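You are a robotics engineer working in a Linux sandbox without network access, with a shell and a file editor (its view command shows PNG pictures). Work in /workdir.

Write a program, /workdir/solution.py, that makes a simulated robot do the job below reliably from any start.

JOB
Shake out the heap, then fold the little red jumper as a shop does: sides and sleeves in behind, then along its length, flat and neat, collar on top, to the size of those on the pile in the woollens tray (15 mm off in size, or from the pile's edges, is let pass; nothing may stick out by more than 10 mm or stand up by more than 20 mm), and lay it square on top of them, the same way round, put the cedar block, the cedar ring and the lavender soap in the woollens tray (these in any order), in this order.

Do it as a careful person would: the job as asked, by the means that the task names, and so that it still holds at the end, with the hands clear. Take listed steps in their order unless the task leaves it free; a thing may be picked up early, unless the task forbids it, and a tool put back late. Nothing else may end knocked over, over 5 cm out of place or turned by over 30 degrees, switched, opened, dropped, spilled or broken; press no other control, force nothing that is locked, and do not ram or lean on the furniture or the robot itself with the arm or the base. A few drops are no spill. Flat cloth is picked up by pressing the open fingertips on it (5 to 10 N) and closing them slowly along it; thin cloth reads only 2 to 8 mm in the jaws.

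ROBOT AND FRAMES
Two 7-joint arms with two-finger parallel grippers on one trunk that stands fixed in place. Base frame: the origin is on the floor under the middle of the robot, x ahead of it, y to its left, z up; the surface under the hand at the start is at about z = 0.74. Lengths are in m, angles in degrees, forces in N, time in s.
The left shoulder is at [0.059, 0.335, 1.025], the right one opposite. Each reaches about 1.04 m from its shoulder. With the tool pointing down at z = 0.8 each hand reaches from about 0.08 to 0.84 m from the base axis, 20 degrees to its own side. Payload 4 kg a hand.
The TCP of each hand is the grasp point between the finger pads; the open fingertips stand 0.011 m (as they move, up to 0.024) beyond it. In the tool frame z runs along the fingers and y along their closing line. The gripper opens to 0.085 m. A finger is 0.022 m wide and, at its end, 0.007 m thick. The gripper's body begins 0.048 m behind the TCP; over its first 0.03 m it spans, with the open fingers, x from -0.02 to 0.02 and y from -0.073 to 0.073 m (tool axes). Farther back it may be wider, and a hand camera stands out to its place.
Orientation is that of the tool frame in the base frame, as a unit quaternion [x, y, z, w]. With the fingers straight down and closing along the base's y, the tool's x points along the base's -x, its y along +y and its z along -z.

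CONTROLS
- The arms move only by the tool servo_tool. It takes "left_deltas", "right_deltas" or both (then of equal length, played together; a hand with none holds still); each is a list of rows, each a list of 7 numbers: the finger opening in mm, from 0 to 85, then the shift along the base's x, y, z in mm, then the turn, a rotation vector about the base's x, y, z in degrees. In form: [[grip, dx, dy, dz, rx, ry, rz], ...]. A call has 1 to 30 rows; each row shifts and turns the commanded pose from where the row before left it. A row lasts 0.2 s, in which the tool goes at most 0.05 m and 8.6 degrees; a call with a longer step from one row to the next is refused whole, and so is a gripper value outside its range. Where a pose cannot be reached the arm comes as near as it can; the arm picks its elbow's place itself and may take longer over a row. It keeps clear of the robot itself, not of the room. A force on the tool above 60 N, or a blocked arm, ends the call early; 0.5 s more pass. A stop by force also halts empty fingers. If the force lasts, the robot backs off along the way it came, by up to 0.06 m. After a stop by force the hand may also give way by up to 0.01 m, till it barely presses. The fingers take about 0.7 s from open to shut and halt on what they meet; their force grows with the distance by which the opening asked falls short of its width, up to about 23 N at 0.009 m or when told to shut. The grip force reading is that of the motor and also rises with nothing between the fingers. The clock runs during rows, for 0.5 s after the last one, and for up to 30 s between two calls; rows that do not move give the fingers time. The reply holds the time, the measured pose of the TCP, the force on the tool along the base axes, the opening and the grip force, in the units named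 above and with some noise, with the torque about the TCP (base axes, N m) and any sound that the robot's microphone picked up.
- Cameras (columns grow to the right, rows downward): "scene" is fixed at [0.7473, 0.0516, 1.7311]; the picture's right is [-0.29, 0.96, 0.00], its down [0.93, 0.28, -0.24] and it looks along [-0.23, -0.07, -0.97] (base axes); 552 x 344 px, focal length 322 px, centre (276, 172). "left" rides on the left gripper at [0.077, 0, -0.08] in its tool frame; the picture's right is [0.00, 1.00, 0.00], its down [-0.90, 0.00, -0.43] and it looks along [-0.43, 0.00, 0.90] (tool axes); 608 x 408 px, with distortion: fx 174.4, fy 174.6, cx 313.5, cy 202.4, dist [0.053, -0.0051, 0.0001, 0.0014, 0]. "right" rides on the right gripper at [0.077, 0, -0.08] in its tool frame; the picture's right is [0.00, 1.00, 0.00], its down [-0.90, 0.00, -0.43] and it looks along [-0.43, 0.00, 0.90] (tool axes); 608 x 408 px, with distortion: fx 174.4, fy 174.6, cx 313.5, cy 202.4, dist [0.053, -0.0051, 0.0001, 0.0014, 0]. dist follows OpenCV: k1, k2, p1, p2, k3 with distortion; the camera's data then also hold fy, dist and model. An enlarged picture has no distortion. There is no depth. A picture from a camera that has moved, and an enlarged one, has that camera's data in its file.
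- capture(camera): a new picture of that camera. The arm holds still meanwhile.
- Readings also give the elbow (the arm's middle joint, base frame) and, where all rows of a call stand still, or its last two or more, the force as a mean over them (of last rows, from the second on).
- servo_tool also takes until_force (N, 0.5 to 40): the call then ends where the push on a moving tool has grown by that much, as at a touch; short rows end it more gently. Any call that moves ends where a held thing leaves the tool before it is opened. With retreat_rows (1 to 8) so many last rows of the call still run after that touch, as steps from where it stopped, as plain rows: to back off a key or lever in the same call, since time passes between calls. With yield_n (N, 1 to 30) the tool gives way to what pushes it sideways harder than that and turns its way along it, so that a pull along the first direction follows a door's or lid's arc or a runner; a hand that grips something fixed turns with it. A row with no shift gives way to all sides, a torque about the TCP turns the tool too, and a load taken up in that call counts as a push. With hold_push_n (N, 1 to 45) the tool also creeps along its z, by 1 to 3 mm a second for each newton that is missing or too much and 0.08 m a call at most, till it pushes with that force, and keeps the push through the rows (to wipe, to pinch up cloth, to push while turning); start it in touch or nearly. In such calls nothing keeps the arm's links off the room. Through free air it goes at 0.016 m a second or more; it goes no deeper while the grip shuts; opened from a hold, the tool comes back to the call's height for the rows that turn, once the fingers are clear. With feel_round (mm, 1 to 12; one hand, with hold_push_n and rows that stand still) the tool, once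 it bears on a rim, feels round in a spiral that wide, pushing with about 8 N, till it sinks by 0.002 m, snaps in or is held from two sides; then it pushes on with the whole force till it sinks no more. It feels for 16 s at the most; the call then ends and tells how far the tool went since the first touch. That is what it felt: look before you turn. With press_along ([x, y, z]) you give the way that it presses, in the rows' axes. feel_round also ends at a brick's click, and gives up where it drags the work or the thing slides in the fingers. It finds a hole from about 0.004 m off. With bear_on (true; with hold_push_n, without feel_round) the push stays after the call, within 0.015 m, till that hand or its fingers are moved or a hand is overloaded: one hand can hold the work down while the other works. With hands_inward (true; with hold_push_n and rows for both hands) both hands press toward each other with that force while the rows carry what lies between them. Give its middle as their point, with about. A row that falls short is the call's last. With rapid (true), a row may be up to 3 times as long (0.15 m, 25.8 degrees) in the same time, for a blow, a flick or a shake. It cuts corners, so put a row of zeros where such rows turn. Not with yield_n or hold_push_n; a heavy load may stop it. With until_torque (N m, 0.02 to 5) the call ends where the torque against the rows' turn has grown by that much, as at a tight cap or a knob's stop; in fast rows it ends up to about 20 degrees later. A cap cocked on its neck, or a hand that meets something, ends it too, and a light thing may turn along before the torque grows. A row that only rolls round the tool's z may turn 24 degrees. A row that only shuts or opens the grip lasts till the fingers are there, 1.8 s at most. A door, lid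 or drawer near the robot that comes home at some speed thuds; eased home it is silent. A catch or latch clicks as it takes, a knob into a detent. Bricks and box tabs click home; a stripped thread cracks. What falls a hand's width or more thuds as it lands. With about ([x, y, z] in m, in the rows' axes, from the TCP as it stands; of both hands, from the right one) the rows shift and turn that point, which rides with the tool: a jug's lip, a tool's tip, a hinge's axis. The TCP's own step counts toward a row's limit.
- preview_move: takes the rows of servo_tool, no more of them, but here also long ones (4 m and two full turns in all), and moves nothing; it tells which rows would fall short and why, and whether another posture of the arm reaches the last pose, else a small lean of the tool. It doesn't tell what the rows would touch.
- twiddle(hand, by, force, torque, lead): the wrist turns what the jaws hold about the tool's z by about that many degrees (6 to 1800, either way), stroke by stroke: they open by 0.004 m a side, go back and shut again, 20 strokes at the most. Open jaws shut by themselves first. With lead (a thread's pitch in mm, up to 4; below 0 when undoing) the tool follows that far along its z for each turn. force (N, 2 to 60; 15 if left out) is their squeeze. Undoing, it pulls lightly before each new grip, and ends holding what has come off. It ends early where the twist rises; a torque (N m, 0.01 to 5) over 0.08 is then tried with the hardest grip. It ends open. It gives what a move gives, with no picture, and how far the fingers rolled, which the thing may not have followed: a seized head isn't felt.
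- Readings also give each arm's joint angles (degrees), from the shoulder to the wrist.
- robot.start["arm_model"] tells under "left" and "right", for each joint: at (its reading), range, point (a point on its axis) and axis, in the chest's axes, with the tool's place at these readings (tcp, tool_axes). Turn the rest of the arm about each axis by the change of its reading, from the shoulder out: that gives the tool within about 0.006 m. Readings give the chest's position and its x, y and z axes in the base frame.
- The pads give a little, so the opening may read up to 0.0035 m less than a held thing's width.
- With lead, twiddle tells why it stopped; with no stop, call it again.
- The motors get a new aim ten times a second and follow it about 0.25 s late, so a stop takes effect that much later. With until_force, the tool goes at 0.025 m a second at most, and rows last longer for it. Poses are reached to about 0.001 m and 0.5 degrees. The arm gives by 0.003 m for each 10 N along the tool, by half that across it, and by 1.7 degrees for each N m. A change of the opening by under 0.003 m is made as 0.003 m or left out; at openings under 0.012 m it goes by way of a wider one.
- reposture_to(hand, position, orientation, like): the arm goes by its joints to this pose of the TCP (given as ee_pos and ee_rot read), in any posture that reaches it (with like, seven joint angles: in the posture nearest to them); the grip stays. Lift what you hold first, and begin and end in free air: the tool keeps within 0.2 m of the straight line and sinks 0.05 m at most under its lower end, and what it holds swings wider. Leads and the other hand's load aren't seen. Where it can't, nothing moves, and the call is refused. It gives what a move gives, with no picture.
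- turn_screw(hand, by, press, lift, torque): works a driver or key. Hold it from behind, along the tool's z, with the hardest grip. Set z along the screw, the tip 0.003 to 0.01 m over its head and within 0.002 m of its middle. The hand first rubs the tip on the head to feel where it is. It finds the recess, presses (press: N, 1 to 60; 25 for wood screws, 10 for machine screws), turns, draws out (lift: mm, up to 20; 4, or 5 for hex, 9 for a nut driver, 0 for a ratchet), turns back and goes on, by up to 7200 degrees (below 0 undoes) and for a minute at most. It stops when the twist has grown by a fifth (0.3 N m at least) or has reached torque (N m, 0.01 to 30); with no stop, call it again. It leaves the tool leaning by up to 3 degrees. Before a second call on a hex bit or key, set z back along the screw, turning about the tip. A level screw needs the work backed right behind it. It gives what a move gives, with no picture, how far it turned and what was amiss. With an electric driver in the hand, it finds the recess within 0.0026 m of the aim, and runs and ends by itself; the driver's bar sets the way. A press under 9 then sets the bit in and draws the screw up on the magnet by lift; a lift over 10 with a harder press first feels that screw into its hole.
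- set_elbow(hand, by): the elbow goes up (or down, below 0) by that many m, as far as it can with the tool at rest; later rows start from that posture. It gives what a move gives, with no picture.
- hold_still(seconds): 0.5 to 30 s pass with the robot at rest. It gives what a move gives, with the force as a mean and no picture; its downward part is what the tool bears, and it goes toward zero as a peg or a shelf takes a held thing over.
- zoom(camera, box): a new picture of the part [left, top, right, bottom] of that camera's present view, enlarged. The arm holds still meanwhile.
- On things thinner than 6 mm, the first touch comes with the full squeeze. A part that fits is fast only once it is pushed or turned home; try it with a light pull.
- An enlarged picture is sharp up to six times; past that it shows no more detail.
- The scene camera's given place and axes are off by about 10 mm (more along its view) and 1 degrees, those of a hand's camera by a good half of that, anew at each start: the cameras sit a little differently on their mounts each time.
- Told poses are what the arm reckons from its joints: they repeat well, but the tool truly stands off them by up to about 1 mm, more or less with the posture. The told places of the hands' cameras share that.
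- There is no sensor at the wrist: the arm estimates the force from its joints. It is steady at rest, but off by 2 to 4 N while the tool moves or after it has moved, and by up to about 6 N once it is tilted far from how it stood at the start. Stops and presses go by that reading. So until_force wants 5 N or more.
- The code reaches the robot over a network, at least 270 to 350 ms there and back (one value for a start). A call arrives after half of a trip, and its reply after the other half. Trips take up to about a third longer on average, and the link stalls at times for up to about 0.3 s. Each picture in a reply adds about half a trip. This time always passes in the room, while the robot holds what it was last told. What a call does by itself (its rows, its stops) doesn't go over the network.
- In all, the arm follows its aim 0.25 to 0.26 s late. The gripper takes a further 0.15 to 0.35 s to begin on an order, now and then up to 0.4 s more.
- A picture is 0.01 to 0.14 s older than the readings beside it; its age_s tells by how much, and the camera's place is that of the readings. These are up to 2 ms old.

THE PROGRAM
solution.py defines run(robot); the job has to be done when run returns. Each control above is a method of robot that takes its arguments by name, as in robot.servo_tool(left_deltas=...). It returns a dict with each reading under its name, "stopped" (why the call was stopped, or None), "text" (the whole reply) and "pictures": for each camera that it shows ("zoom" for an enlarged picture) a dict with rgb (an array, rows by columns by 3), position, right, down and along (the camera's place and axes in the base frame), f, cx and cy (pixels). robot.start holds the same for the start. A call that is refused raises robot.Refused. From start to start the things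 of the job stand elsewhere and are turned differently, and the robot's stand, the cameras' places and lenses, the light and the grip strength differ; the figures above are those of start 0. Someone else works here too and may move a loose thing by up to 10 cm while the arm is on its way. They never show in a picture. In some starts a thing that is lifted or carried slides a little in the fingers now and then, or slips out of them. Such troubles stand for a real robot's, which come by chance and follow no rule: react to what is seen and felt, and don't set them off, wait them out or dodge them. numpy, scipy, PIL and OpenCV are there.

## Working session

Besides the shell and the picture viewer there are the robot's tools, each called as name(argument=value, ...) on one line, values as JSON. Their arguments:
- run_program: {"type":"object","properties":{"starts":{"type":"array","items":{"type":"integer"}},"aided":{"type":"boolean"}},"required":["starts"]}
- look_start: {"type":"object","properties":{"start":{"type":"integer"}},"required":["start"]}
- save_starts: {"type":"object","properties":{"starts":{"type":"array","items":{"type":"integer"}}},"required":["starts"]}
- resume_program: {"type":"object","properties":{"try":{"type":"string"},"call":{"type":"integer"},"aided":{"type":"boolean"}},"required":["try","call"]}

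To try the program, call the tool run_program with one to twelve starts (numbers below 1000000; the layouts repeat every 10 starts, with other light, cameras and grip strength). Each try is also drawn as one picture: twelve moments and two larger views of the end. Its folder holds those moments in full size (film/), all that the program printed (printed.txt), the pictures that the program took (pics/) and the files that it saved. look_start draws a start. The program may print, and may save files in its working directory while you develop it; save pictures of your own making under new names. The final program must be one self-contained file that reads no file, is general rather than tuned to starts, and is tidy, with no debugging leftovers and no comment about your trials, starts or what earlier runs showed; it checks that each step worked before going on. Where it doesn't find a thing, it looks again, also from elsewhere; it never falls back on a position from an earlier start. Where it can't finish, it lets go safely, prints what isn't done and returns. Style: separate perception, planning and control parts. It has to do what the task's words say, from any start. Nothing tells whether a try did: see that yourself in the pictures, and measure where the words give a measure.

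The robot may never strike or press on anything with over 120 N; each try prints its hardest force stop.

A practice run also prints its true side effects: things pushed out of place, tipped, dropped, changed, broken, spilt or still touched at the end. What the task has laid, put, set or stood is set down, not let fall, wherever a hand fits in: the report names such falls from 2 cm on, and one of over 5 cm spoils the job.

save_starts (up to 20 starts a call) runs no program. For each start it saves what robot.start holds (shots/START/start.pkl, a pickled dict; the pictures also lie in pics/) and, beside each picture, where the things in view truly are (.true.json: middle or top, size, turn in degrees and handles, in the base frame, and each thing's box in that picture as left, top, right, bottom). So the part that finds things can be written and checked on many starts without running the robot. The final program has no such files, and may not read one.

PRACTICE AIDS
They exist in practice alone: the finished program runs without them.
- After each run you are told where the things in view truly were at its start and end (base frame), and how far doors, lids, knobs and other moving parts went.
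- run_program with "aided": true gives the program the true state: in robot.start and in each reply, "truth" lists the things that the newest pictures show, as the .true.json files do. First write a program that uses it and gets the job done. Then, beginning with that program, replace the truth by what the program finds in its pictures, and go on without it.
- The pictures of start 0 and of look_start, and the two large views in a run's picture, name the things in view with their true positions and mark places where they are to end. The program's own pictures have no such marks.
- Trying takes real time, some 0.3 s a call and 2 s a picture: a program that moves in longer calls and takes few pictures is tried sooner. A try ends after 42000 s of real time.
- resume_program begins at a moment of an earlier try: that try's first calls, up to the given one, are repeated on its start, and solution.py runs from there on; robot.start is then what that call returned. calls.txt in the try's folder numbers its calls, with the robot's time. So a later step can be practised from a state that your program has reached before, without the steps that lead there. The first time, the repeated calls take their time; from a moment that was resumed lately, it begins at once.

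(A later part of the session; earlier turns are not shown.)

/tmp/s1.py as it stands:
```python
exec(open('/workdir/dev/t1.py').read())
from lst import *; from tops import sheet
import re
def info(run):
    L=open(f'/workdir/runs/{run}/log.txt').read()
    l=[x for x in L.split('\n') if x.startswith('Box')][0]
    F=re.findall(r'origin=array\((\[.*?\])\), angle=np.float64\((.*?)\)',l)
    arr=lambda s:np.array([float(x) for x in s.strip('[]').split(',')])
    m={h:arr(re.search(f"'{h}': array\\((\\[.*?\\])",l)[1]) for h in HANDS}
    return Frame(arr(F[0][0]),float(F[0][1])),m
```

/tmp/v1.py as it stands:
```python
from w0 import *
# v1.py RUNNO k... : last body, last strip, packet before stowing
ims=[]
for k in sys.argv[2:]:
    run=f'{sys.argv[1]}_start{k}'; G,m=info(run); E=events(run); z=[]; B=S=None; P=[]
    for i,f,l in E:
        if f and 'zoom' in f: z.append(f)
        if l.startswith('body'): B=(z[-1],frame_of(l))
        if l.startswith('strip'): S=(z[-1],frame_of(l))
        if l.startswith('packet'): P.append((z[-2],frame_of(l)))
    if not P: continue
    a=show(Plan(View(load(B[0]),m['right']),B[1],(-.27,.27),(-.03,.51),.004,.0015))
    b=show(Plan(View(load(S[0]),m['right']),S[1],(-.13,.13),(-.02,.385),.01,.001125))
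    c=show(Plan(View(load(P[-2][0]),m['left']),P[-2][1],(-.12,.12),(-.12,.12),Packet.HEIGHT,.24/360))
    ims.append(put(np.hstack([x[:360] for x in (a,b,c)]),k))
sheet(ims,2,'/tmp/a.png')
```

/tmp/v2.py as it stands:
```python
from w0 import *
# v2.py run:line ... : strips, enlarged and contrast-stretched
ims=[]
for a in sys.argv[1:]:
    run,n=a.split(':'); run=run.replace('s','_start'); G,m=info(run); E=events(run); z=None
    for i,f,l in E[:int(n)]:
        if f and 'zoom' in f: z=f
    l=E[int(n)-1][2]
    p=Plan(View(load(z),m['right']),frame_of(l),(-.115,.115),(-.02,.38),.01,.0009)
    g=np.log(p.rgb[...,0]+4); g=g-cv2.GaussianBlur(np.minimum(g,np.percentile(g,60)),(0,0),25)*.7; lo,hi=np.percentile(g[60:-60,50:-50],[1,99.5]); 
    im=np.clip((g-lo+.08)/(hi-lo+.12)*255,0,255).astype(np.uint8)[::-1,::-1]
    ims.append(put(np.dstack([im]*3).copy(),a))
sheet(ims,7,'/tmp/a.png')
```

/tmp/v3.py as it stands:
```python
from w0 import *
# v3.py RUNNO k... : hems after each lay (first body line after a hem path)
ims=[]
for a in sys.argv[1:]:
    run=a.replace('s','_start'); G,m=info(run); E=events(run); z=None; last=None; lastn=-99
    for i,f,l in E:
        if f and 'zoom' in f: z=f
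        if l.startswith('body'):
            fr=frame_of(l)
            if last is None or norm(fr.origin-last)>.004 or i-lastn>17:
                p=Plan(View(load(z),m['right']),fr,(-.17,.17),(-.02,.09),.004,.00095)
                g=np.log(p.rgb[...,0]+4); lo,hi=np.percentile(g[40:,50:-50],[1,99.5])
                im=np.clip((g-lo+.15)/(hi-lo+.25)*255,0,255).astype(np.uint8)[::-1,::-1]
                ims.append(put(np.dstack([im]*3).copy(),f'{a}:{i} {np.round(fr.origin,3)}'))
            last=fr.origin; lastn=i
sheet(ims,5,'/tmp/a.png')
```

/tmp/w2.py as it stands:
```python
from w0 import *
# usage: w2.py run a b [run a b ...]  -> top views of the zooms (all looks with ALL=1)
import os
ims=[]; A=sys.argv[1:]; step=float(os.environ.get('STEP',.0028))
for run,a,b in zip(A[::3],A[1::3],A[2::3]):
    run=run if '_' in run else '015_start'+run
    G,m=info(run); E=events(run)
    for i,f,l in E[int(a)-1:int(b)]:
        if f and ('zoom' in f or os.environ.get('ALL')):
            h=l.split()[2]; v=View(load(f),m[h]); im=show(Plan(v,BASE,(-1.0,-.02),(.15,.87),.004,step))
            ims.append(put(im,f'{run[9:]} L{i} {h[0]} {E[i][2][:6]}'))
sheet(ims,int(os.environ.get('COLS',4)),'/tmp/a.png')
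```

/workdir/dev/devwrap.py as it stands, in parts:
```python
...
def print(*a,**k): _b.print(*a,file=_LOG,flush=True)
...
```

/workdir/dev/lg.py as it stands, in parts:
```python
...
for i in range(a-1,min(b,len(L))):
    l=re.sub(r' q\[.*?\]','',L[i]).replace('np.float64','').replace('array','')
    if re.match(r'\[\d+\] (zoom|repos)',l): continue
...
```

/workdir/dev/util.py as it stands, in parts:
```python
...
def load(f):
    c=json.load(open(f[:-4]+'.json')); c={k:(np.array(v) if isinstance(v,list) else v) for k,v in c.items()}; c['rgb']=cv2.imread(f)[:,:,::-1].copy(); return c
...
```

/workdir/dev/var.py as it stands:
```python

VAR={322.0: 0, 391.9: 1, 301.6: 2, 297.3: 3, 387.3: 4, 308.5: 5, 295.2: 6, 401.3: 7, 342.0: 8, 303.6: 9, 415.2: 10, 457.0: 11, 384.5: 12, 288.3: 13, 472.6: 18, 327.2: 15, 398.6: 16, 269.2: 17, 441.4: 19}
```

View /workdir/runs/022_start200/film.png

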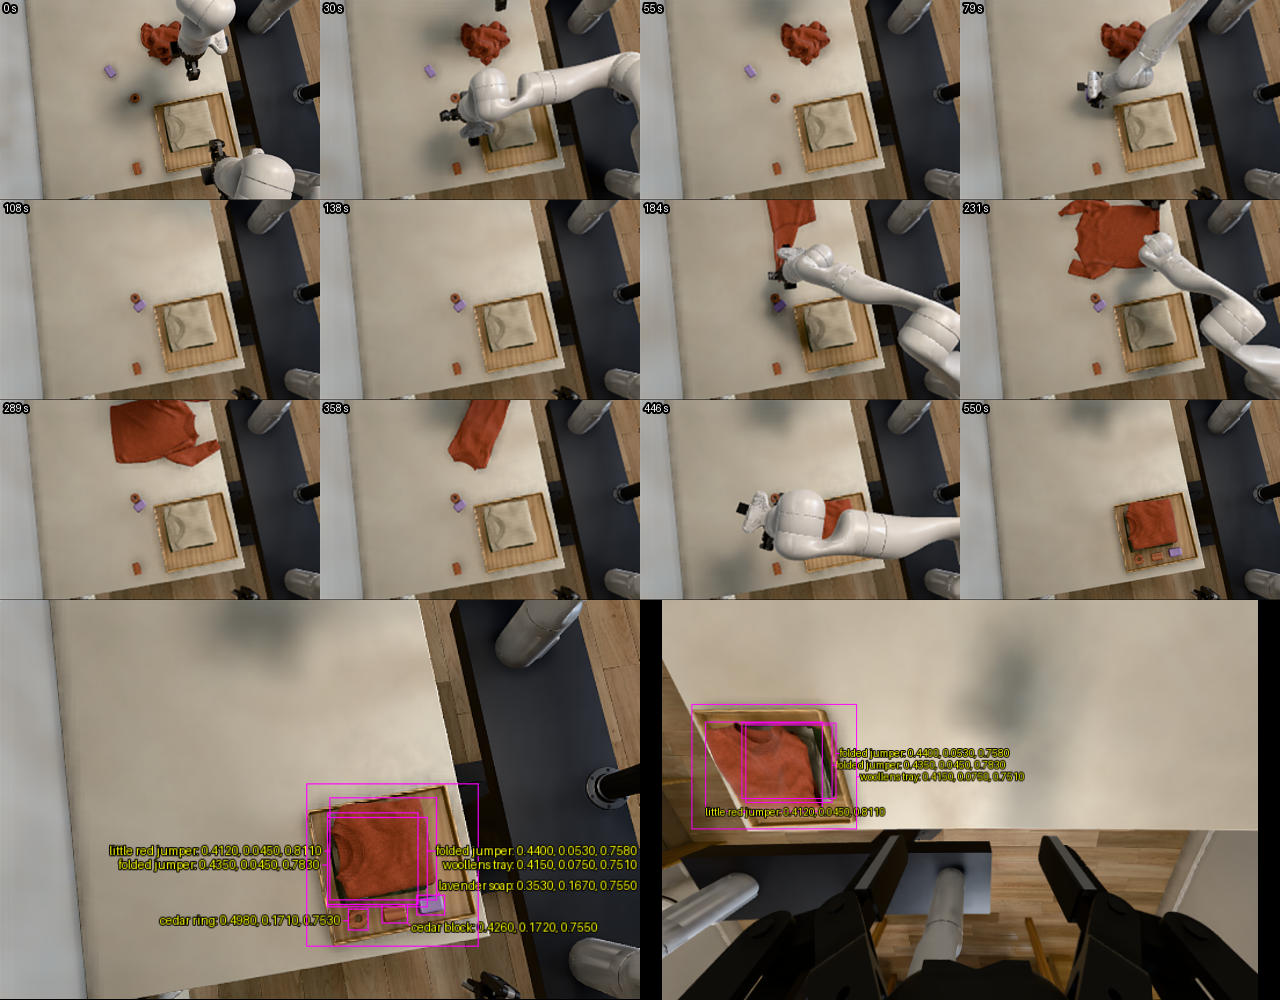

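```bash
cd /workdir; mkdir -p dev/view; cp /tmp/w0.py /tmp/w2.py /tmp/w3.py /tmp/v1.py /tmp/v2.py /tmp/v3.py /tmp/p1.py /tmp/s1.py dev/view/; python3 - <<'E'
import cv2,numpy as np,glob
ims=[]
for f in sorted(glob.glob('/workdir/runs/022_*/film.png')):
    im=cv2.imread(f); a=im[600:,:640]; b=im[600:,640:]; last=im[400:600,960:1280]
    def crop(x,r):
        m=(x[...,2].astype(int)>1.9*x[...,1])&(x[...,2]>70)&(x[...,0]<x[...,1]+10)
        m=cv2.morphologyEx(m.astype(np.uint8),cv2.MORPH_OPEN,np.ones((5,5)))
        if not m.any(): return np.zeros((300,300,3),np.uint8)
        yy,xx=np.nonzero(m); cy,cx=int(np.median(yy)),int(np.median(xx))
        x=cv2.copyMakeBorder(x,r,r,r,r,cv2.BORDER_CONSTANT)
        return cv2.resize(x[cy:cy+2*r,cx:cx+2*r],(300,300),interpolation=cv2.INTER_CUBIC)
    t=np.hstack([crop(last,55),crop(b,90)]); cv2.putText(t,f.split('/')[-2][-3:],(3,16),0,.6,(255,255,0),2); ims.append(t)
ims.append(np.zeros_like(ims[0]))
cv2.imwrite('/tmp/a.png',np.vstack([np.hstack(ims[i:i+3]) for i in range(0,12,3)]))
E
```

```text
(no output)
```

View /tmp/a.png

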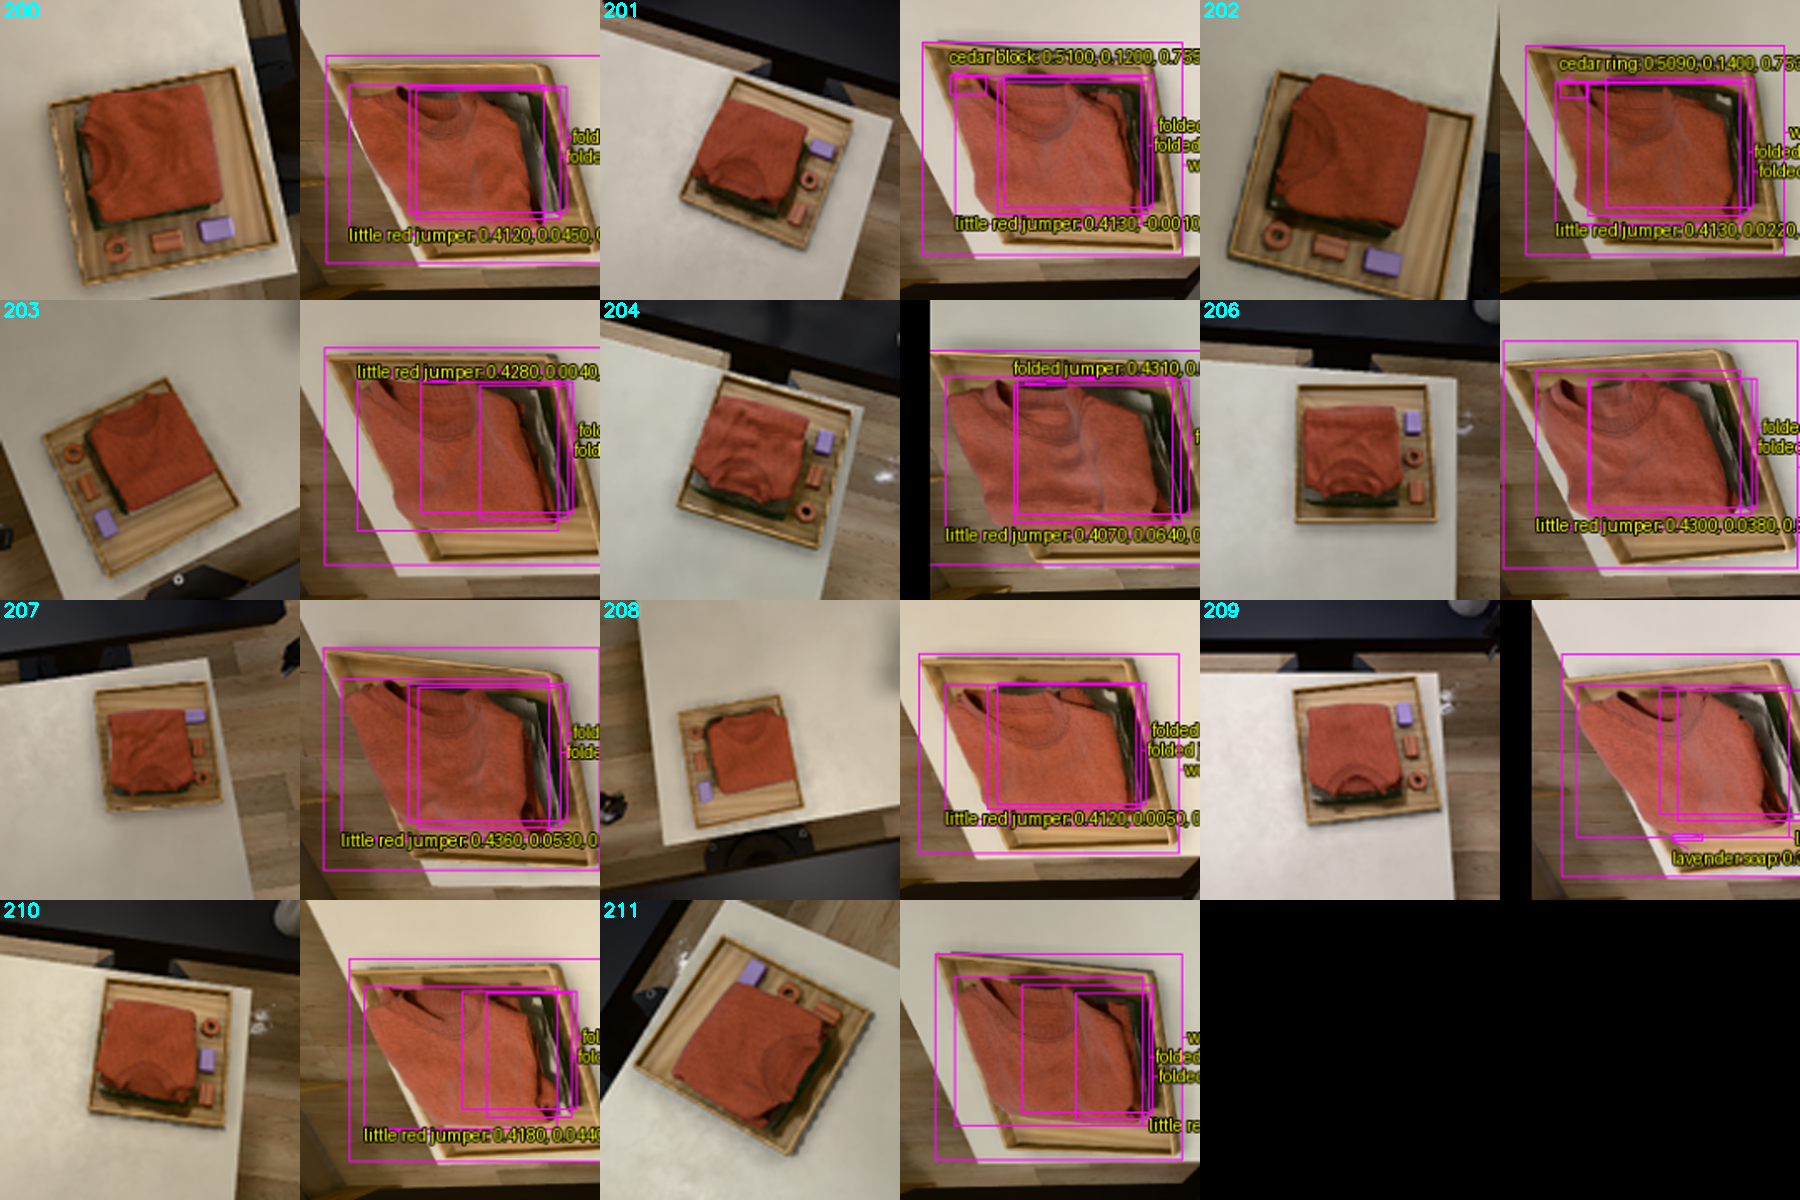

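```bash
cd /workdir/runs; grep -E "^packet" 021_start112/log.txt | sed -n 2p | sed -E 's/np.float64//g' | cut -c1-1500; echo; python3 - <<'E'
import json,glob
for f in glob.glob('/workdir/shots/2/pics/*left*.true.json')[:1]:
    T=json.load(open(f)); T=T['things'] if isinstance(T,dict) else T
    for t in T:
        if 'jumper' in t['name']: print(t)
E
f(){ sed -E 's/ q\[[^]]*\]//g' | cut -c1-170; }; echo; n=$(grep -n "row 3 (left" 022_start204/log.txt | head -1 | cut -d: -f1); sed -n "$((n-22)),$((n+12))p" 022_start204/log.txt | f; echo; sed -n 24,46p 022_start200/log.txt | f
```

```text
packet Frame(origin=array([0.433, 0.02 ]), angle=(-3.2774152902227276)) {'edges': [-88, 89, -90, 95], 'ext': [-89, 95, -92, 91], 'size': [178, 185], 'skew': (-3.5), 'n': 19121, 'h': [24, 38], 'bulge': [16, -52], 'faults': []} {'name': 'little red jumper', 'centre': [0.414, 0.02, 0.81], 'corners': [[0.354, 0.108, 0.811], [0.347, -0.064, 0.809], [0.521, -0.068, 0.796], [0.505, 0.11, 0.812]], 'top_z': 0.835, 'own_corners': [[0.363, 0.056, 0.805], [0.44, 0.035, 0.803], [0.472, -0.002, 0.801], [0.486, 0.056, 0.812]], 'lies_open': 0.22, 'neck': [0.519, 0.018, 0.803]}

{'name': 'little red jumper', 'centre': [0.464, -0.33, 0.763], 'corners': [[0.37, -0.298, 0.764], [0.485, -0.415, 0.747], [0.56, -0.353, 0.764], [0.475, -0.214, 0.746]], 'top_z': 0.81, 'own_corners': [[0.377, -0.369, 0.742], [0.375, -0.301, 0.743], [0.463, -0.256, 0.753], [0.527, -0.364, 0.745]], 'lies_open': 0.2, 'neck': [0.486, -0.276, 0.742], 'box': [-7, 97, 86, 199]}
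{'name': 'folded jumper', 'centre': [0.434, 0.019, 0.783], 'size': [0.184, 0.183, 0.026], 'yaw': -92.0, 'tilt': 0, 'foot_top_z': [0.771, 0.796], 'box': [107, 79, 233, 182]}
{'name': 'folded jumper', 'centre': [0.443, 0.027, 0.758], 'size': [0.184, 0.183, 0.026], 'yaw': -95.0, 'tilt': 0, 'foot_top_z': [0.744, 0.772], 'box': [215, 95, 240, 182]}

[145] servo n3r 5s t=317.8 L[0.513,-0.26,0.851] w79.2 F[1.6,-0.3,0.4] R[0.461,-0.385,0.851] w79.2 F[1.6,-0.6,-0.8]
[146] capture left
[147] capture right
[148] servo n3 13s t=320.5 L[0.513,-0.259,0.778] w79.2 F[2.0,-0.7,-0.4] R[0.461,-0.386,0.778] w79.2 F[0.9,-0.1,-0.6]
[149] servo n2 50s t=321.7 L[0.514,-0.26,0.759] w80.5 F[1.7,0.1,7.8] R[0.463,-0.385,0.757] w82.1 F[0.6,-1.4,10.2]
[150] servo n3 198s t=324.1 L[0.516,-0.258,0.77] w20.0 F[2.3,-1.2,6.8] R[0.464,-0.389,0.768] w23.9 F[2.0,-1.3,14.2]
[151] servo n3 203s t=326.1 L[0.516,-0.257,0.77] w13.1 F[2.3,-2.6,6.6] R[0.463,-0.389,0.769] w10.1 F[1.6,-0.8,11.9]
[152] servo n4 195s t=327.7 L[0.512,-0.254,0.919] w13.1 F[1.7,-2.2,-1.4] R[0.46,-0.388,0.918] w9.5 F[1.5,0.3,-1.4]
[153] servo n4 195s t=329.5 L[0.534,-0.177,1.009] w13.1 F[2.7,-2.5,1.1] R[0.492,-0.313,1.007] w9.5 F[0.0,-2.0,-1.5]
[154] servo n4 196s t=332.1 L[0.578,-0.024,1.03] w12.8 F[1.4,-2.8,0.0] R[0.557,-0.164,1.03] w9.2 F[1.5,-1.3,-0.8]
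[155] servo n4 162s t=334.5 L[0.623,0.129,1.052] w12.8 F[2.3,-2.4,0.6] R[0.62,-0.015,1.052] w9.2 F[-0.3,-0.1,0.0]
[156] servo n4 152s t=336.9 L[0.623,0.129,1.031] w12.8 F[1.9,-1.2,0.6] R[0.621,-0.013,1.032] w9.2 F[0.6,-1.3,0.8]
[157] servo n4 96s t=338.5 L[0.532,0.131,0.961] w12.8 F[2.4,-0.9,-0.4] R[0.531,-0.013,0.962] w9.2 F[-0.8,-0.9,-1.6]
[158] servo n4 119s t=340.1 L[0.413,0.132,0.87] w12.8 F[3.0,-1.3,-0.5] R[0.411,-0.01,0.869] w9.2 F[2.9,-0.6,-0.2]
[159] servo n4 133s t=342.1 L[0.383,0.133,0.855] w55.6 F[2.4,-1.1,-2.1] R[0.381,-0.01,0.855] w56.0 F[1.1,1.2,-2.3]
[160] servo n4 61s t=343.8 L[0.383,0.134,0.878] w77.6 F[1.3,-1.9,-2.1] R[0.381,-0.01,0.878] w77.9 F[0.8,-2.2,-1.1]
[161] servo n3 8s t=345.2 L[0.383,0.133,0.978] w85.1 F[2.4,-1.1,-0.9] R[0.381,-0.01,0.978] w85.1 F[0.6,-0.7,-1.6]
[162] repos n0 15s t=352.8 R[0.43,-0.4,1.12] w85.1 F[1.6,0.6,-1.3]
[163] servo n4 24s t=354.6 L[0.383,0.129,0.843] w32.4 F[1.7,0.8,2.1]
[164] servo n4 62s t=356.2 L[0.383,0.129,0.884] w30.8 F[2.3,0.5,-1.7]
[165] servo n4 59s t=357.8 L[0.38,0.086,0.832] w34.4 F[-2.5,0.5,23.1]
[166] servo n3 87s t=359.3 L[0.382,0.087,0.884] w30.8 F[2.7,0.1,-0.5]
     text: stopped in row 3 (left hand): the held thing left the tool; the commanded pose is now the measured one
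[167] servo n4 50s t=360.9 L[0.382,0.037,0.829] w32.0 F[0.0,0.5,14.2]
[168] servo n3 70s t=362.4 L[0.38,0.039,0.884] w30.8 F[1.8,0.1,-0.8]
[169] servo n4 44s t=364.0 L[0.381,-0.005,0.83] w32.0 F[0.7,0.6,14.3]
[170] servo n3 76s t=365.4 L[0.38,-0.003,0.885] w30.8 F[1.4,-0.5,-2.3]
[171] servo n2r 11s t=366.6 L[0.381,-0.004,0.984] w85.1 F[2.1,0.3,-0.7]
[172] servo n5r 5s t=368.7 L[0.352,0.073,1.121] w85.1 F[1.9,-0.6,-0.4]
[173] capture left
[174] servo n1 2s t=370.3 L[0.359,0.063,1.08] w85.1 F[0.5,1.1,0.5]
[175] capture left
[176] zoom left
[177] servo n2 4s t=373.3 L[0.361,0.152,1.081] w85.1 F[1.3,0.0,-1.4]
[178] capture left

[23] capture left
Box(frame=Frame(origin=array([0.433, 0.045]), angle=np.float64(1.4714448748017703)), size=array([0.178, 0.184])) Box(frame=Frame(origin=array([0.416, 0.075]), angle=np.fl
[24] servo n3r 8s t=61.8 L[0.4,0.299,1.05] w85.2 F[0.5,-0.3,0.5]
[25] repos n0 8s t=64.8 L[0.4,0.3,1.05] w85.2 F[0.7,-0.3,0.7]
[26] servo n5r 6s t=66.8 R[0.621,-0.096,1.093] w85.2 F[1.7,0.6,0.0]
[27] capture right
[28] servo n3r 3s t=68.9 R[0.674,-0.235,0.943] w85.2 F[0.4,0.9,-0.5]
[29] capture right
[30] servo n4r 5s t=71.5 R[0.711,-0.23,0.795] w70.0 F[1.2,1.1,0.0]
[31] servo n4 4s t=73.5 R[0.711,-0.23,0.766] w70.0 F[1.6,1.4,0.8]
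[32] servo n1 4s t=75.2 R[0.711,-0.23,0.766] w50.0 F[1.8,1.4,1.2]
[33] servo n3 4s t=76.7 R[0.711,-0.231,0.806] w50.0 F[0.9,1.3,0.8]
[34] servo n4 6s t=78.9 R[0.639,-0.11,0.806] w50.0 F[1.2,1.6,0.5]
[35] servo n3 8s t=81.1 R[0.617,-0.057,0.794] w50.0 F[0.5,1.7,1.2]
[36] servo n5 6s t=82.9 R[0.617,-0.057,0.782] w50.0 F[0.8,1.9,1.1]
     text: stopped in row 4 (right hand): the force on the tool changed by as much as was asked; the commanded pose now lies on the row's line, as far along as the tool g
[37] servo n4 6s t=85.1 R[0.603,-0.051,0.826] w64.0 F[-0.4,1.7,0.2]
[38] servo n3 4s t=86.5 R[0.602,-0.051,0.925] w64.0 F[1.8,1.6,-0.3]
[39] servo n3r 7s t=88.8 R[0.62,-0.096,1.093] w84.8 F[-0.4,1.1,0.6]
[40] capture right
ROUND 0 221
[41] repos n0 15s t=93.4 R[0.43,-0.4,1.12] w84.8 F[1.2,1.5,-0.4]
[42] capture right
```

```bash
cd /workdir/runs; for r in 022_start*; do echo -n "$r: "; awk '/^ROUND/{printf "| "} /^strand/{ match($0,/array\(\[ *[0-9.]+/); x=substr($0,RSTART+7,RLENGTH-7)+0; c=(x>0.6)?"S":($NF=="True"?"c":"h"); if (c!=p) printf "%s",c; p=c} /^body/{if (p!="B") printf "B "; p="B"}' $r/log.txt; echo -n "   max calls: "; grep -oE 'n[0-9]+r? [0-9]+s t=[0-9]+' $r/log.txt | awk '{print $2+0"/"$1"@"$3}' | sort -n | tail -3 | tr '\n' ' '; echo; done; tail -8 022_start205/log.txt | cut -c1-150; cat 022_start205/printed.txt
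```

```text
022_start200: | hcSB    max calls: 235/n9r@t=104 245/n9r@t=107 247/n9r@t=111 
022_start201: | hcSB | hcSB | hcShcSB | hcSB    max calls: 237/n9r@t=83 243/n9r@t=86 245/n9r@t=79 
022_start202: | hcSB    max calls: 229/n3@t=301 238/n4@t=304 245/n9r@t=81 
022_start203: | hcShcShcSB    max calls: 212/n4@t=642 218/n9r@t=96 246/n9r@t=100 
022_start204: | hcSB    max calls: 203/n3@t=326 215/n9r@t=119 246/n9r@t=123 
022_start205: |    max calls: 156/n4@t=98 163/n5@t=96 357/n9r@t=100 
022_start206: | hcShcSB    max calls: 199/n9r@t=108 264/n9r@t=101 273/n9r@t=105 
022_start207: | hcSB | hcSB    max calls: 236/n9r@t=110 237/n9r@t=107 343/n9r@t=419 
022_start208: | hcShcSB    max calls: 251/n9r@t=106 254/n9r@t=109 337/n9r@t=223 
022_start209: | hcSB    max calls: 235/n9r@t=88 256/n9r@t=84 258/n4@t=359 
022_start210: | hcSB | hcSB | hcSB    max calls: 231/n9r@t=105 243/n13r@t=322 258/n9r@t=108 
022_start211: | hcShcSB | hcSB | hcSB    max calls: 209/n9r@t=89 262/n9r@t=82 268/n9r@t=86 
ROUND 0 195
[40] repos n0 9s t=90.0 R[0.43,-0.4,1.119] w85.2 F[0.9,0.4,1.4] q[-75,21,-88,88,23,84,-12]
[41] capture right
[42] servo n5r 7s t=93.1 R[0.466,-0.318,0.849] w85.2 F[0.7,1.9,2.0] q[-10,30,-16,110,12,42,-73]
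[43] servo n3 75s t=94.5 R[0.466,-0.318,0.786] w85.2 F[1.0,-0.5,0.3] q[-8,37,-13,113,14,32,-75]
[44] servo n5 163s t=96.3 R[0.466,-0.318,0.787] w28.1 F[0.1,-0.7,2.7] q[-8,37,-13,113,14,32,-75]
[45] servo n4 156s t=98.0 R[0.465,-0.317,0.787] w10.3 F[1.4,-1.1,3.7] q[-7,36,-13,114,14,31,-75]
[46] servo n9r 357s t=100.8 R[0.46,-0.722,1.316] w10.0 F[1.6,1.6,-3.3] q[-23,20,2,49,39,89,-58]
```

```bash
cd /workdir; ls; ls dev dev/src; wc -l dev/src/*.py; cat dev/build.sh
```

```text
__pycache__
dev
pics
runs
shots
solution.py
start0
dev:
build.sh
devwrap.py
dry.py
dry0.py
e1.py
e10.py
e2.py
e3.py
e4.py
e5.py
e6.py
e7.py
e8.py
e9.py
kin.py
lg.py
lib0.py
lib1.py
load.txt
lst.py
m.png
m0.png
m1.png
m2.png
mock.py
mont.py
mounts5.pkl
mr.py
p1.py
r1.py
s1.py
seq.py
sim
src
src_015
src_016
src_021
src_e5
src_e6
src_e7
sub.py
t1.py
t10.py
t2.py
t3.py
t4.py
t5.py
t6.py
t7.py
t8.py
t9.py
tops.py
util.py
var.py
view
w0.py
w1.py
w2.py
w3.py
w4.py
w5.py
w6.py
w7.py
w8.py
w9.py

dev/src:
00_head.py
10_camera.py
15_things.py
17_tray.py
20_cloth.py
30_tool.py
35_paths.py
40_grasp.py
50_control.py
60_job.py
   71 dev/src/00_head.py
   95 dev/src/10_camera.py
   95 dev/src/15_things.py
   85 dev/src/17_tray.py
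  327 dev/src/20_cloth.py
  177 dev/src/30_tool.py
  211 dev/src/35_paths.py
   56 dev/src/40_grasp.py
  158 dev/src/50_control.py
  402 dev/src/60_job.py
 1677 total
#!/bin/bash
# usage: build.sh [experiment.py]   (with the development wrapper);  build.sh final
cd /workdir/dev
if [ "$1" = final ]; then cat src/*.py > ../solution.py; else cat src/*.py var.py $1 devwrap.py > ../solution.py; fi
```

```bash
cd /workdir/dev; cat src/60_job.py
```

```text
# --------------------------------------------------------------------- job

class Job:
    """The steps of the job, each checked by a look or by the fingers."""

    WORK = np.array([0.48, -0.40])      # the middle of the free side of the table
    ATTEMPTS, PATIENCE = 5, 24000       # how often, and for how many seconds of real time, the fold may be begun

    def __init__(self, robot):
        self.arms = Arms(robot)
        self.attempts, self.last_start = 0, time.monotonic() + self.PATIENCE
        self.tray = self.pile = None
        self.side_fold, self.length_fold = SideFold(), LengthFold()

    # --- looking

    def calibrate_cameras(self):
        """Brings the arms into their working posture and finds how their cameras sit."""
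        arms = self.arms
        views = [(hand, View(arms.reply["pictures"][hand])) for hand in HANDS]
        for hand in ("right", "left"):
            arms.reposture(hand, Aim(np.array([0.44, 0.33 * SIDE[hand], 1.08]), tool(0)))
        for hand, side in SIDE.items():
            for pos, rot in (([0.58, 0.08 * side, 1.12], tool(0, 10)), ([0.62, 0.10 * side, 1.0], tool(-90 * side, 15)),
                             ([0.62, 0.05 * side, 0.93], tool(0, 15)), ([0.60, 0.0, 0.98], tool(90 * side, 15, 0))):
                arms.move(Step({hand: Aim(np.array(pos), rot)}, BRISK))
                views.append((hand, arms.look(hand)))
            arms.travel(hand, Aim(np.array([0.42, 0.38 * side, 1.1]), tool(0)))
        arms.mount.update(calibrate([(hand, thing) for hand, view in views for thing in find_things(view)]))

    def clear(self, hand):
        """Takes a hand out of the other one's way."""
        if hand == "left" and norm(self.arms.aim[hand].pos - REST.pos) > 0.01:
            self.arms.move(Step({hand: REST}, FAST))
        self.arms.reposture(hand, REST if hand == "left" else lookout(self.WORK))

    def tray_views(self):
        """Views of the tray from one place after another, for each that shows it."""
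        self.clear("right")
        middle = self.tray.frame.origin if self.tray else np.array([0.43, 0.04])
        for shift in ((-0.06, -0.02), (-0.06, -0.07), (-0.03, 0.03), (-0.1, -0.04)):
            self.arms.travel("left", Aim(above(middle + shift, 0.38), tool(0), 85))
            view = self.arms.look("left")
            tray = find_tray(view)
            if tray:
                yield view, tray

    def see_pile(self):
        for view, tray in self.tray_views():
            pile = find_pile(view, tray)
            if pile:
                self.tray, self.pile = tray, pile
                return
        raise Setback("the pile in the tray isn't to be seen")

    def see_tray(self):
        """Finds the tray anew, and with it the pile, which may be covered."""
        for _, tray in self.tray_views():
            self.tray, self.pile = tray, self.pile.carried(self.tray.frame, tray.frame)
            return
        raise Setback("the tray isn't to be seen")

    def see_cloth(self, around=WORK, height=0.004, closer=True):
        """The jumper from above."""
        arms = self.arms
        self.clear("left")
        for xy in (around, self.WORK - [0, 0.3], self.WORK + [0, 0.3]):
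            arms.reposture("right", lookout(xy))
            cloth = Cloth(arms.look("right"), height)
            if cloth.area > 0.008:
                margin = [above(xy + shift, 0) for xy in cloth.outline()[::5] for shift in (-0.025, 0.025)]
                return Cloth(arms.look_closer("right", cloth.view, margin), height) if closer else cloth
        raise Setback("the jumper isn't to be seen")

    def see_strand(self):
        return Strand(self.see_cloth([LANE, -0.5]))

    def see_hem(self, laid):
        """The hem of the jumper, which was laid in that frame."""
        ends = laid.world([[0, 0], COLLAR_TOP])
        cloth = self.see_cloth([ends[:, 0].min() + 0.15, ends[:, 1].mean()])
        hem = find_hem(cloth, laid.angle) or hem_by_sides(cloth, laid)
        if not hem:
            raise Setback("the hem doesn't show")
        return hem

    def see_body(self, laid):
        return Body(self.see_hem(laid))

    def see_strip(self, laid):
        return Strip(self.see_cloth(laid.world([0, 0.18]), 0.01), laid.angle)

    def see_packet(self):
        arms, views = self.arms, []
        self.see_tray()
        for u in (0.0, 0.09):
            arms.travel("left", Aim(above(self.pile.frame.world([u, -0.07]), 0.34), tool(self.pile.frame.angle), 85))
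            corners = [above(xy, Packet.HEIGHT) for xy in self.pile.corners(0.045)]
            views.append(arms.look_closer("left", arms.look("left"), corners))
        packet = Cloth(views[0], Packet.HEIGHT)
        if packet.area < 0.01 or not packet.covers(self.pile.frame.origin[None])[0]:
            raise Setback("the jumper isn't on the pile")
        return Packet(views, self.pile)

    def see_things(self, hand, around, height=0.34):
        self.clear(OTHER[hand])
        out = outward(hand, around)
        self.arms.travel(hand, single(hand, around - 0.04 * heading(out), height, tool(out, 15), 85)[hand])
        return [thing for thing in find_things(self.arms.look(hand)) if not self.tray.contains(thing.xy)]

    def see_stowed(self):
        """The small things that lie in the tray."""
        self.see_tray()
        frame = self.tray.frame
        self.arms.travel("left", Aim(above(frame.world([0.11, -0.07]), 0.25), tool(frame.angle), 85))
        return things_in_tray(self.arms.look("left"), self.tray)

    # --- taking hold of cloth and letting go

    def take(self, look, plan):
        """Looks at the jumper and pinches it as planned from that look, which it returns.
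        It looks again if the jumper lies otherwise by the time the hands are over it."""
        arms = self.arms
        for _ in range(3):
            seen = look()
            pinches = plan(seen)
            if any(self.tray.contains(pinch.xy, 0.015) for pinch in pinches.values()):
                raise Setback("the jumper lies on the tray")
            arms.go(pinch_steps(pinches)[0])
            if not any(seen.cloth.differs(Cloth(arms.look(hand), seen.cloth.plan.height), pinch.xy)
                       for hand, pinch in pinches.items()):
                break
        for _ in range(3):
            empty = arms.pinch(pinches)
            if not empty:
                return seen
            pinches = {hand: pinches[hand].bolder() for hand in empty}
            arms.go(*let_go({hand: arms.aim[hand] for hand in empty}, 40), pinch_steps(pinches)[0])
        raise Setback("the fingers don't get hold of the cloth")

    def release(self):
        """Lays down whatever cloth the hands still hold, opens them and lifts them off."""
        arms = self.arms
        busy = [hand for hand in HANDS if arms.aim[hand].grip < 85 or arms.tips(hand)[2] < TABLE + 0.12]
        holding = [hand for hand in busy if arms.holds(hand)]
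        if holding:
            arms.move(*retreat_path({hand: arms.aim[hand] for hand in busy}, holding))
        if busy:
            arms.move(*let_go({hand: arms.aim[hand] for hand in busy}, 65))

    # --- shaking out

    def grab_heap(self):
        """The right hand takes a handful of the jumper, however it lies."""
        arms = self.arms
        for height in (0.022, 0.008, -0.002):
            xy, floor = self.see_cloth(closer=False).thickest(), 0.0
            if self.tray.contains(xy, 0.03):
                floor = PILE_TOP
                height = max(height, 0.006)
                xy = self.see_cloth(xy, Packet.HEIGHT, closer=False).thickest()
            rot = pinch_tool("right", xy, -60)
            arms.go(Step(single("right", xy, floor + 0.16, rot, 85), FAST), Step(single("right", xy, floor + 0.085, rot)))
            arms.move(Step(single("right", xy, floor + height, rot), 0.03))
            arms.move(*shut({"right": arms.aim["right"]}))
            if arms.holds("right"):
                if floor:
                    arms.go(Step(single("right", xy, 0.45, rot), 0.05))
                return
            arms.go(*let_go({"right": arms.aim["right"]}, 85))
        raise Setback("the fingers don't get hold of the heap")

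    def grab_body(self):
        """The right hand takes the part of the body that sticks out, so that what is wound round the sleeves drops."""
        self.take(self.see_strand, lambda strand: {"right": end_pinch("right", strand.near, 0)})

    def draw_out(self):
        """Hangs the jumper from where it is held, and then from its far end, till it lies from cuff to cuff."""
        height, shakes = 0.55, 2
        for turn in range(7):
            if turn:
                self.take(self.see_strand, lambda strand: {"right": end_pinch("right", strand.right, -90)})
                height, shakes = 0.76, 1
            with self.arms.calls_of(9):
                ended = self.arms.move(*draw_path(self.arms.aim["right"], height, shakes))
            if ended:
                self.release()
            if self.see_strand().cuff_to_cuff:
                return
        raise Setback("the cuffs weren't found")

    def shake_out(self):
        """Shakes the jumper out and spreads it by its cuffs till its hem shows; returns the hem's frame."""
        arms = self.arms
        for grab in (self.grab_heap, self.grab_body, self.grab_body):
            grab()
            self.draw_out()
            self.take(self.see_strand, cuff_pinches)
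            arms.go(*cuff_path(arms.hold(), dict(arms.aim)))
            hem = find_hem(self.see_strand().cloth, 0)
            if hem:
                return hem.frame
        raise Setback("the hem doesn't show")

    def lay_face_up(self, laid):
        """Lays the jumper flat on its back by its hem; returns its frame. Drawing it out the other way turns it over."""
        goal, other = HEM_NEAR, HEM_FAR
        for turn in range(4):
            hem = self.take(partial(self.see_hem, laid), hem_pinches)
            self.arms.go(*hem_path(self.arms.hold(), hem.frame, goal))
            body, laid = self.see_body(goal), goal
            if body.front_up and body.lies_flat():
                return laid
            if not body.front_up and (body.lies_flat() or turn == 0):
                goal, other = other, goal
        raise Setback("the jumper doesn't come to lie flat")

    def bare_shoulder(self, laid):
        """Slides the left sleeve away from where the shoulder is to be pinched."""
        for _ in range(3):
            if self.see_body(laid).shoulder_bare():
                return
            body = self.take(partial(self.see_body, laid), sleeve_pinch)
            self.arms.go(*sleeve_path(body, self.tray))
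        raise Setback("a sleeve stays on the shoulder")

    # --- folding

    def fold_sides(self, laid):
        """Folds the sides and sleeves in behind; returns the strip's frame."""
        body = self.take(partial(self.see_body, laid), self.side_fold.pinches)
        steps, goal = self.side_fold.path(self.arms.hold(), body)
        with self.arms.calls_of(13):
            self.arms.go(*steps)
        return goal

    def fold_onto_pile(self, laid):
        self.see_pile()
        with self.arms.calls_of(4):
            strip = self.take(partial(self.see_strip, laid), self.length_fold.pinches)
            self.arms.go(*self.length_fold.path(self.arms.hold(), strip, self.pile.frame))

    def pat(self, places):
        self.clear("right")
        for xy in places:
            self.arms.move(*pat_path(xy, self.pile.frame))
        self.arms.move(Step(raised({"left": self.arms.aim["left"]}, 0.1, 85), BRISK))

    def flatten(self):
        """Pats the packet flat, along its fold and wherever else it stands up; returns its faults."""
        self.pat(self.pile.frame.world(PAT_PLACES))
        packet = self.see_packet()
        for limit in (0.0165, 0.0185):
            height, place = packet.bulge()
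            if height > limit:
                self.pat([place + 0.02 * heading(self.pile.frame.angle), place])
                packet = self.see_packet()
        return packet.faults()

    def may_start_over(self):
        return self.attempts < self.ATTEMPTS and time.monotonic() < self.last_start

    def fold_once(self):
        """From the shaking to the packet on the pile; returns the faults of the result."""
        self.attempts += 1
        laid = self.lay_face_up(self.shake_out())
        self.bare_shoulder(laid)
        laid = self.fold_sides(laid)
        faults = self.see_strip(laid).faults(self.pile.size[0])
        if faults and self.may_start_over():
            return faults
        self.fold_onto_pile(laid)
        return self.flatten()

    def fold_jumper(self):
        """Folds the jumper onto the pile, all over again if that comes out badly."""
        while self.may_start_over():
            try:
                faults = self.fold_once()
            except Setback as setback:
                faults = [str(setback)]
                self.release()
            if not faults:
                return
            print(f"The fold didn't come out well: {'; '.join(faults)}.")

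    # --- the small things

    def pick(self, hand, thing):
        """Picks a small thing up after a close look; returns the grasp, or None if that didn't work."""
        arms = self.arms
        for _ in range(3):
            things = self.see_things(hand, thing.xy, 0.19)
            found = [t for t in things if t.name == thing.name]
            if not found:
                return None
            near, thing = norm(found[0].xy - thing.xy) < 0.04, found[0]
            if near:
                break
        grasp = plan_grasp(hand, thing, [t for t in things if t.name != thing.name])
        if not grasp:
            return None
        arms.go(Step(grasp.at(0.08, grasp.width + 20), BRISK), Step(grasp.at(0.03)))
        if not arms.move(Step(grasp.at(0), 0.01), until_force=9):
            arms.move(pause([hand], 1, grasp.width - 12))
            if self.grips(grasp) and not arms.move(Step(grasp.at(CARRY_HEIGHT), 0.015)) and self.grips(grasp):
                return grasp
        self.set_down(grasp, 0.0)
        return None

    def grips(self, grasp):
        return self.arms.width(grasp.hand) > self.arms.aim[grasp.hand].grip + 3

    def set_down(self, place, floor):
        """Lowers the hand till what it holds stands on the floor, opens it and lifts it off."""
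        arms = self.arms
        if self.grips(place):
            arms.move(Step(place.at(floor - 0.001), 0.006), until_force=6)
        back = replace(place, xy=place.xy - 0.015 * heading(place.camera))
        arms.move(pause([place.hand], 1, place.width + 14), Step(place.at(0.03), SLOW), Step(back.at(0.06), 0.03))
        arms.move(Step(raised({place.hand: arms.aim[place.hand]}, 0.1)))

    def bring(self, place, floor, *by_way_of):
        """Carries the held thing low to its place and sets it down there, or where the move ends."""
        arms = self.arms
        way = [replace(place, xy=xy) for xy in (*by_way_of, place.xy - 0.015 * heading(place.camera))]
        if arms.move(*[Step(p.at(CARRY_HEIGHT), 0.04) for p in way], Step(place.at(0.028), SLOW)):
            here = arms.aim[place.hand]
            place = replace(place, xy=arms.tips(place.hand)[:2], camera=camera_side(here.rot))
            floor = TRAY_FLOOR if self.tray.contains(place.xy) else 0.0
        self.set_down(place, floor)

    def park(self, thing, things):
        """The right hand moves a thing to where it is out of the way and the left one can reach it."""
        grasp = self.pick("right", thing)
        if grasp:
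            self.bring(plan_parking(grasp, thing, [t for t in things if t is not thing], self.tray), 0.0)

    def make_room(self):
        """Moves the small things out of the jumper's way."""
        for _ in range(5):
            things = self.see_things("right", np.array([0.66, -0.08]))
            in_the_way = [thing for thing in things if thing.xy[1] < -0.11]
            if not in_the_way:
                return
            self.park(in_the_way[0], things)

    def stow(self, thing, things, taken):
        """Takes a thing to the tray, or within the left hand's reach; `taken` holds the places in use by name."""
        taken.pop(thing.name, None)
        if not plan_grasp("left", thing, []):
            return self.park(thing, things)
        grasp = self.pick("left", thing)
        if grasp:
            berth, entry = plan_berth(grasp, self.tray, self.pile, taken.values())
            self.bring(berth, TRAY_FLOOR, entry)
            taken[thing.name] = berth.xy

    def stow_things(self):
        """Puts the small things in the tray; returns what is still wrong."""
        places, taken = np.array([[0.66, 0.0], [0.6, -0.15], [0.68, 0.15]]), {}
        for attempt in range(13):
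            stowed = {thing.name: thing.xy for thing in self.see_stowed()}
            taken.update(stowed)
            missing = set(THING_SIZE) - set(stowed)
            if not missing or attempt == 12:
                return [f"the {name} isn't seen in the tray" for name in sorted(missing)]
            try:
                things = self.see_things("left", places[attempt % len(places)])
                if things:
                    self.stow(things[attempt % len(things)], things, taken)
            except Setback:
                self.release()

    # --- all of it

    def do(self):
        """The whole job; returns what isn't done."""
        jumper, things = ["the jumper isn't folded onto the pile"], ["the small things aren't in the tray"]
        try:
            self.calibrate_cameras()
            self.see_pile()
            self.make_room()
            self.fold_jumper()
            packet = self.see_packet()
            jumper = packet.faults()
            things = self.stow_things()
            if np.abs(self.see_packet().edges[0] - packet.edges[0]).max() > 0.008:
                jumper.append("the packet has been moved")
        except Setback as setback:
            print(f"Stopped: {setback}.")
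            self.release()
        for hand in HANDS:
            self.clear(hand)
        return jumper + things


def run(robot):
    undone = Job(robot).do()
    print(f"Not done: {'; '.join(undone)}." if undone else "The job is done.")
```

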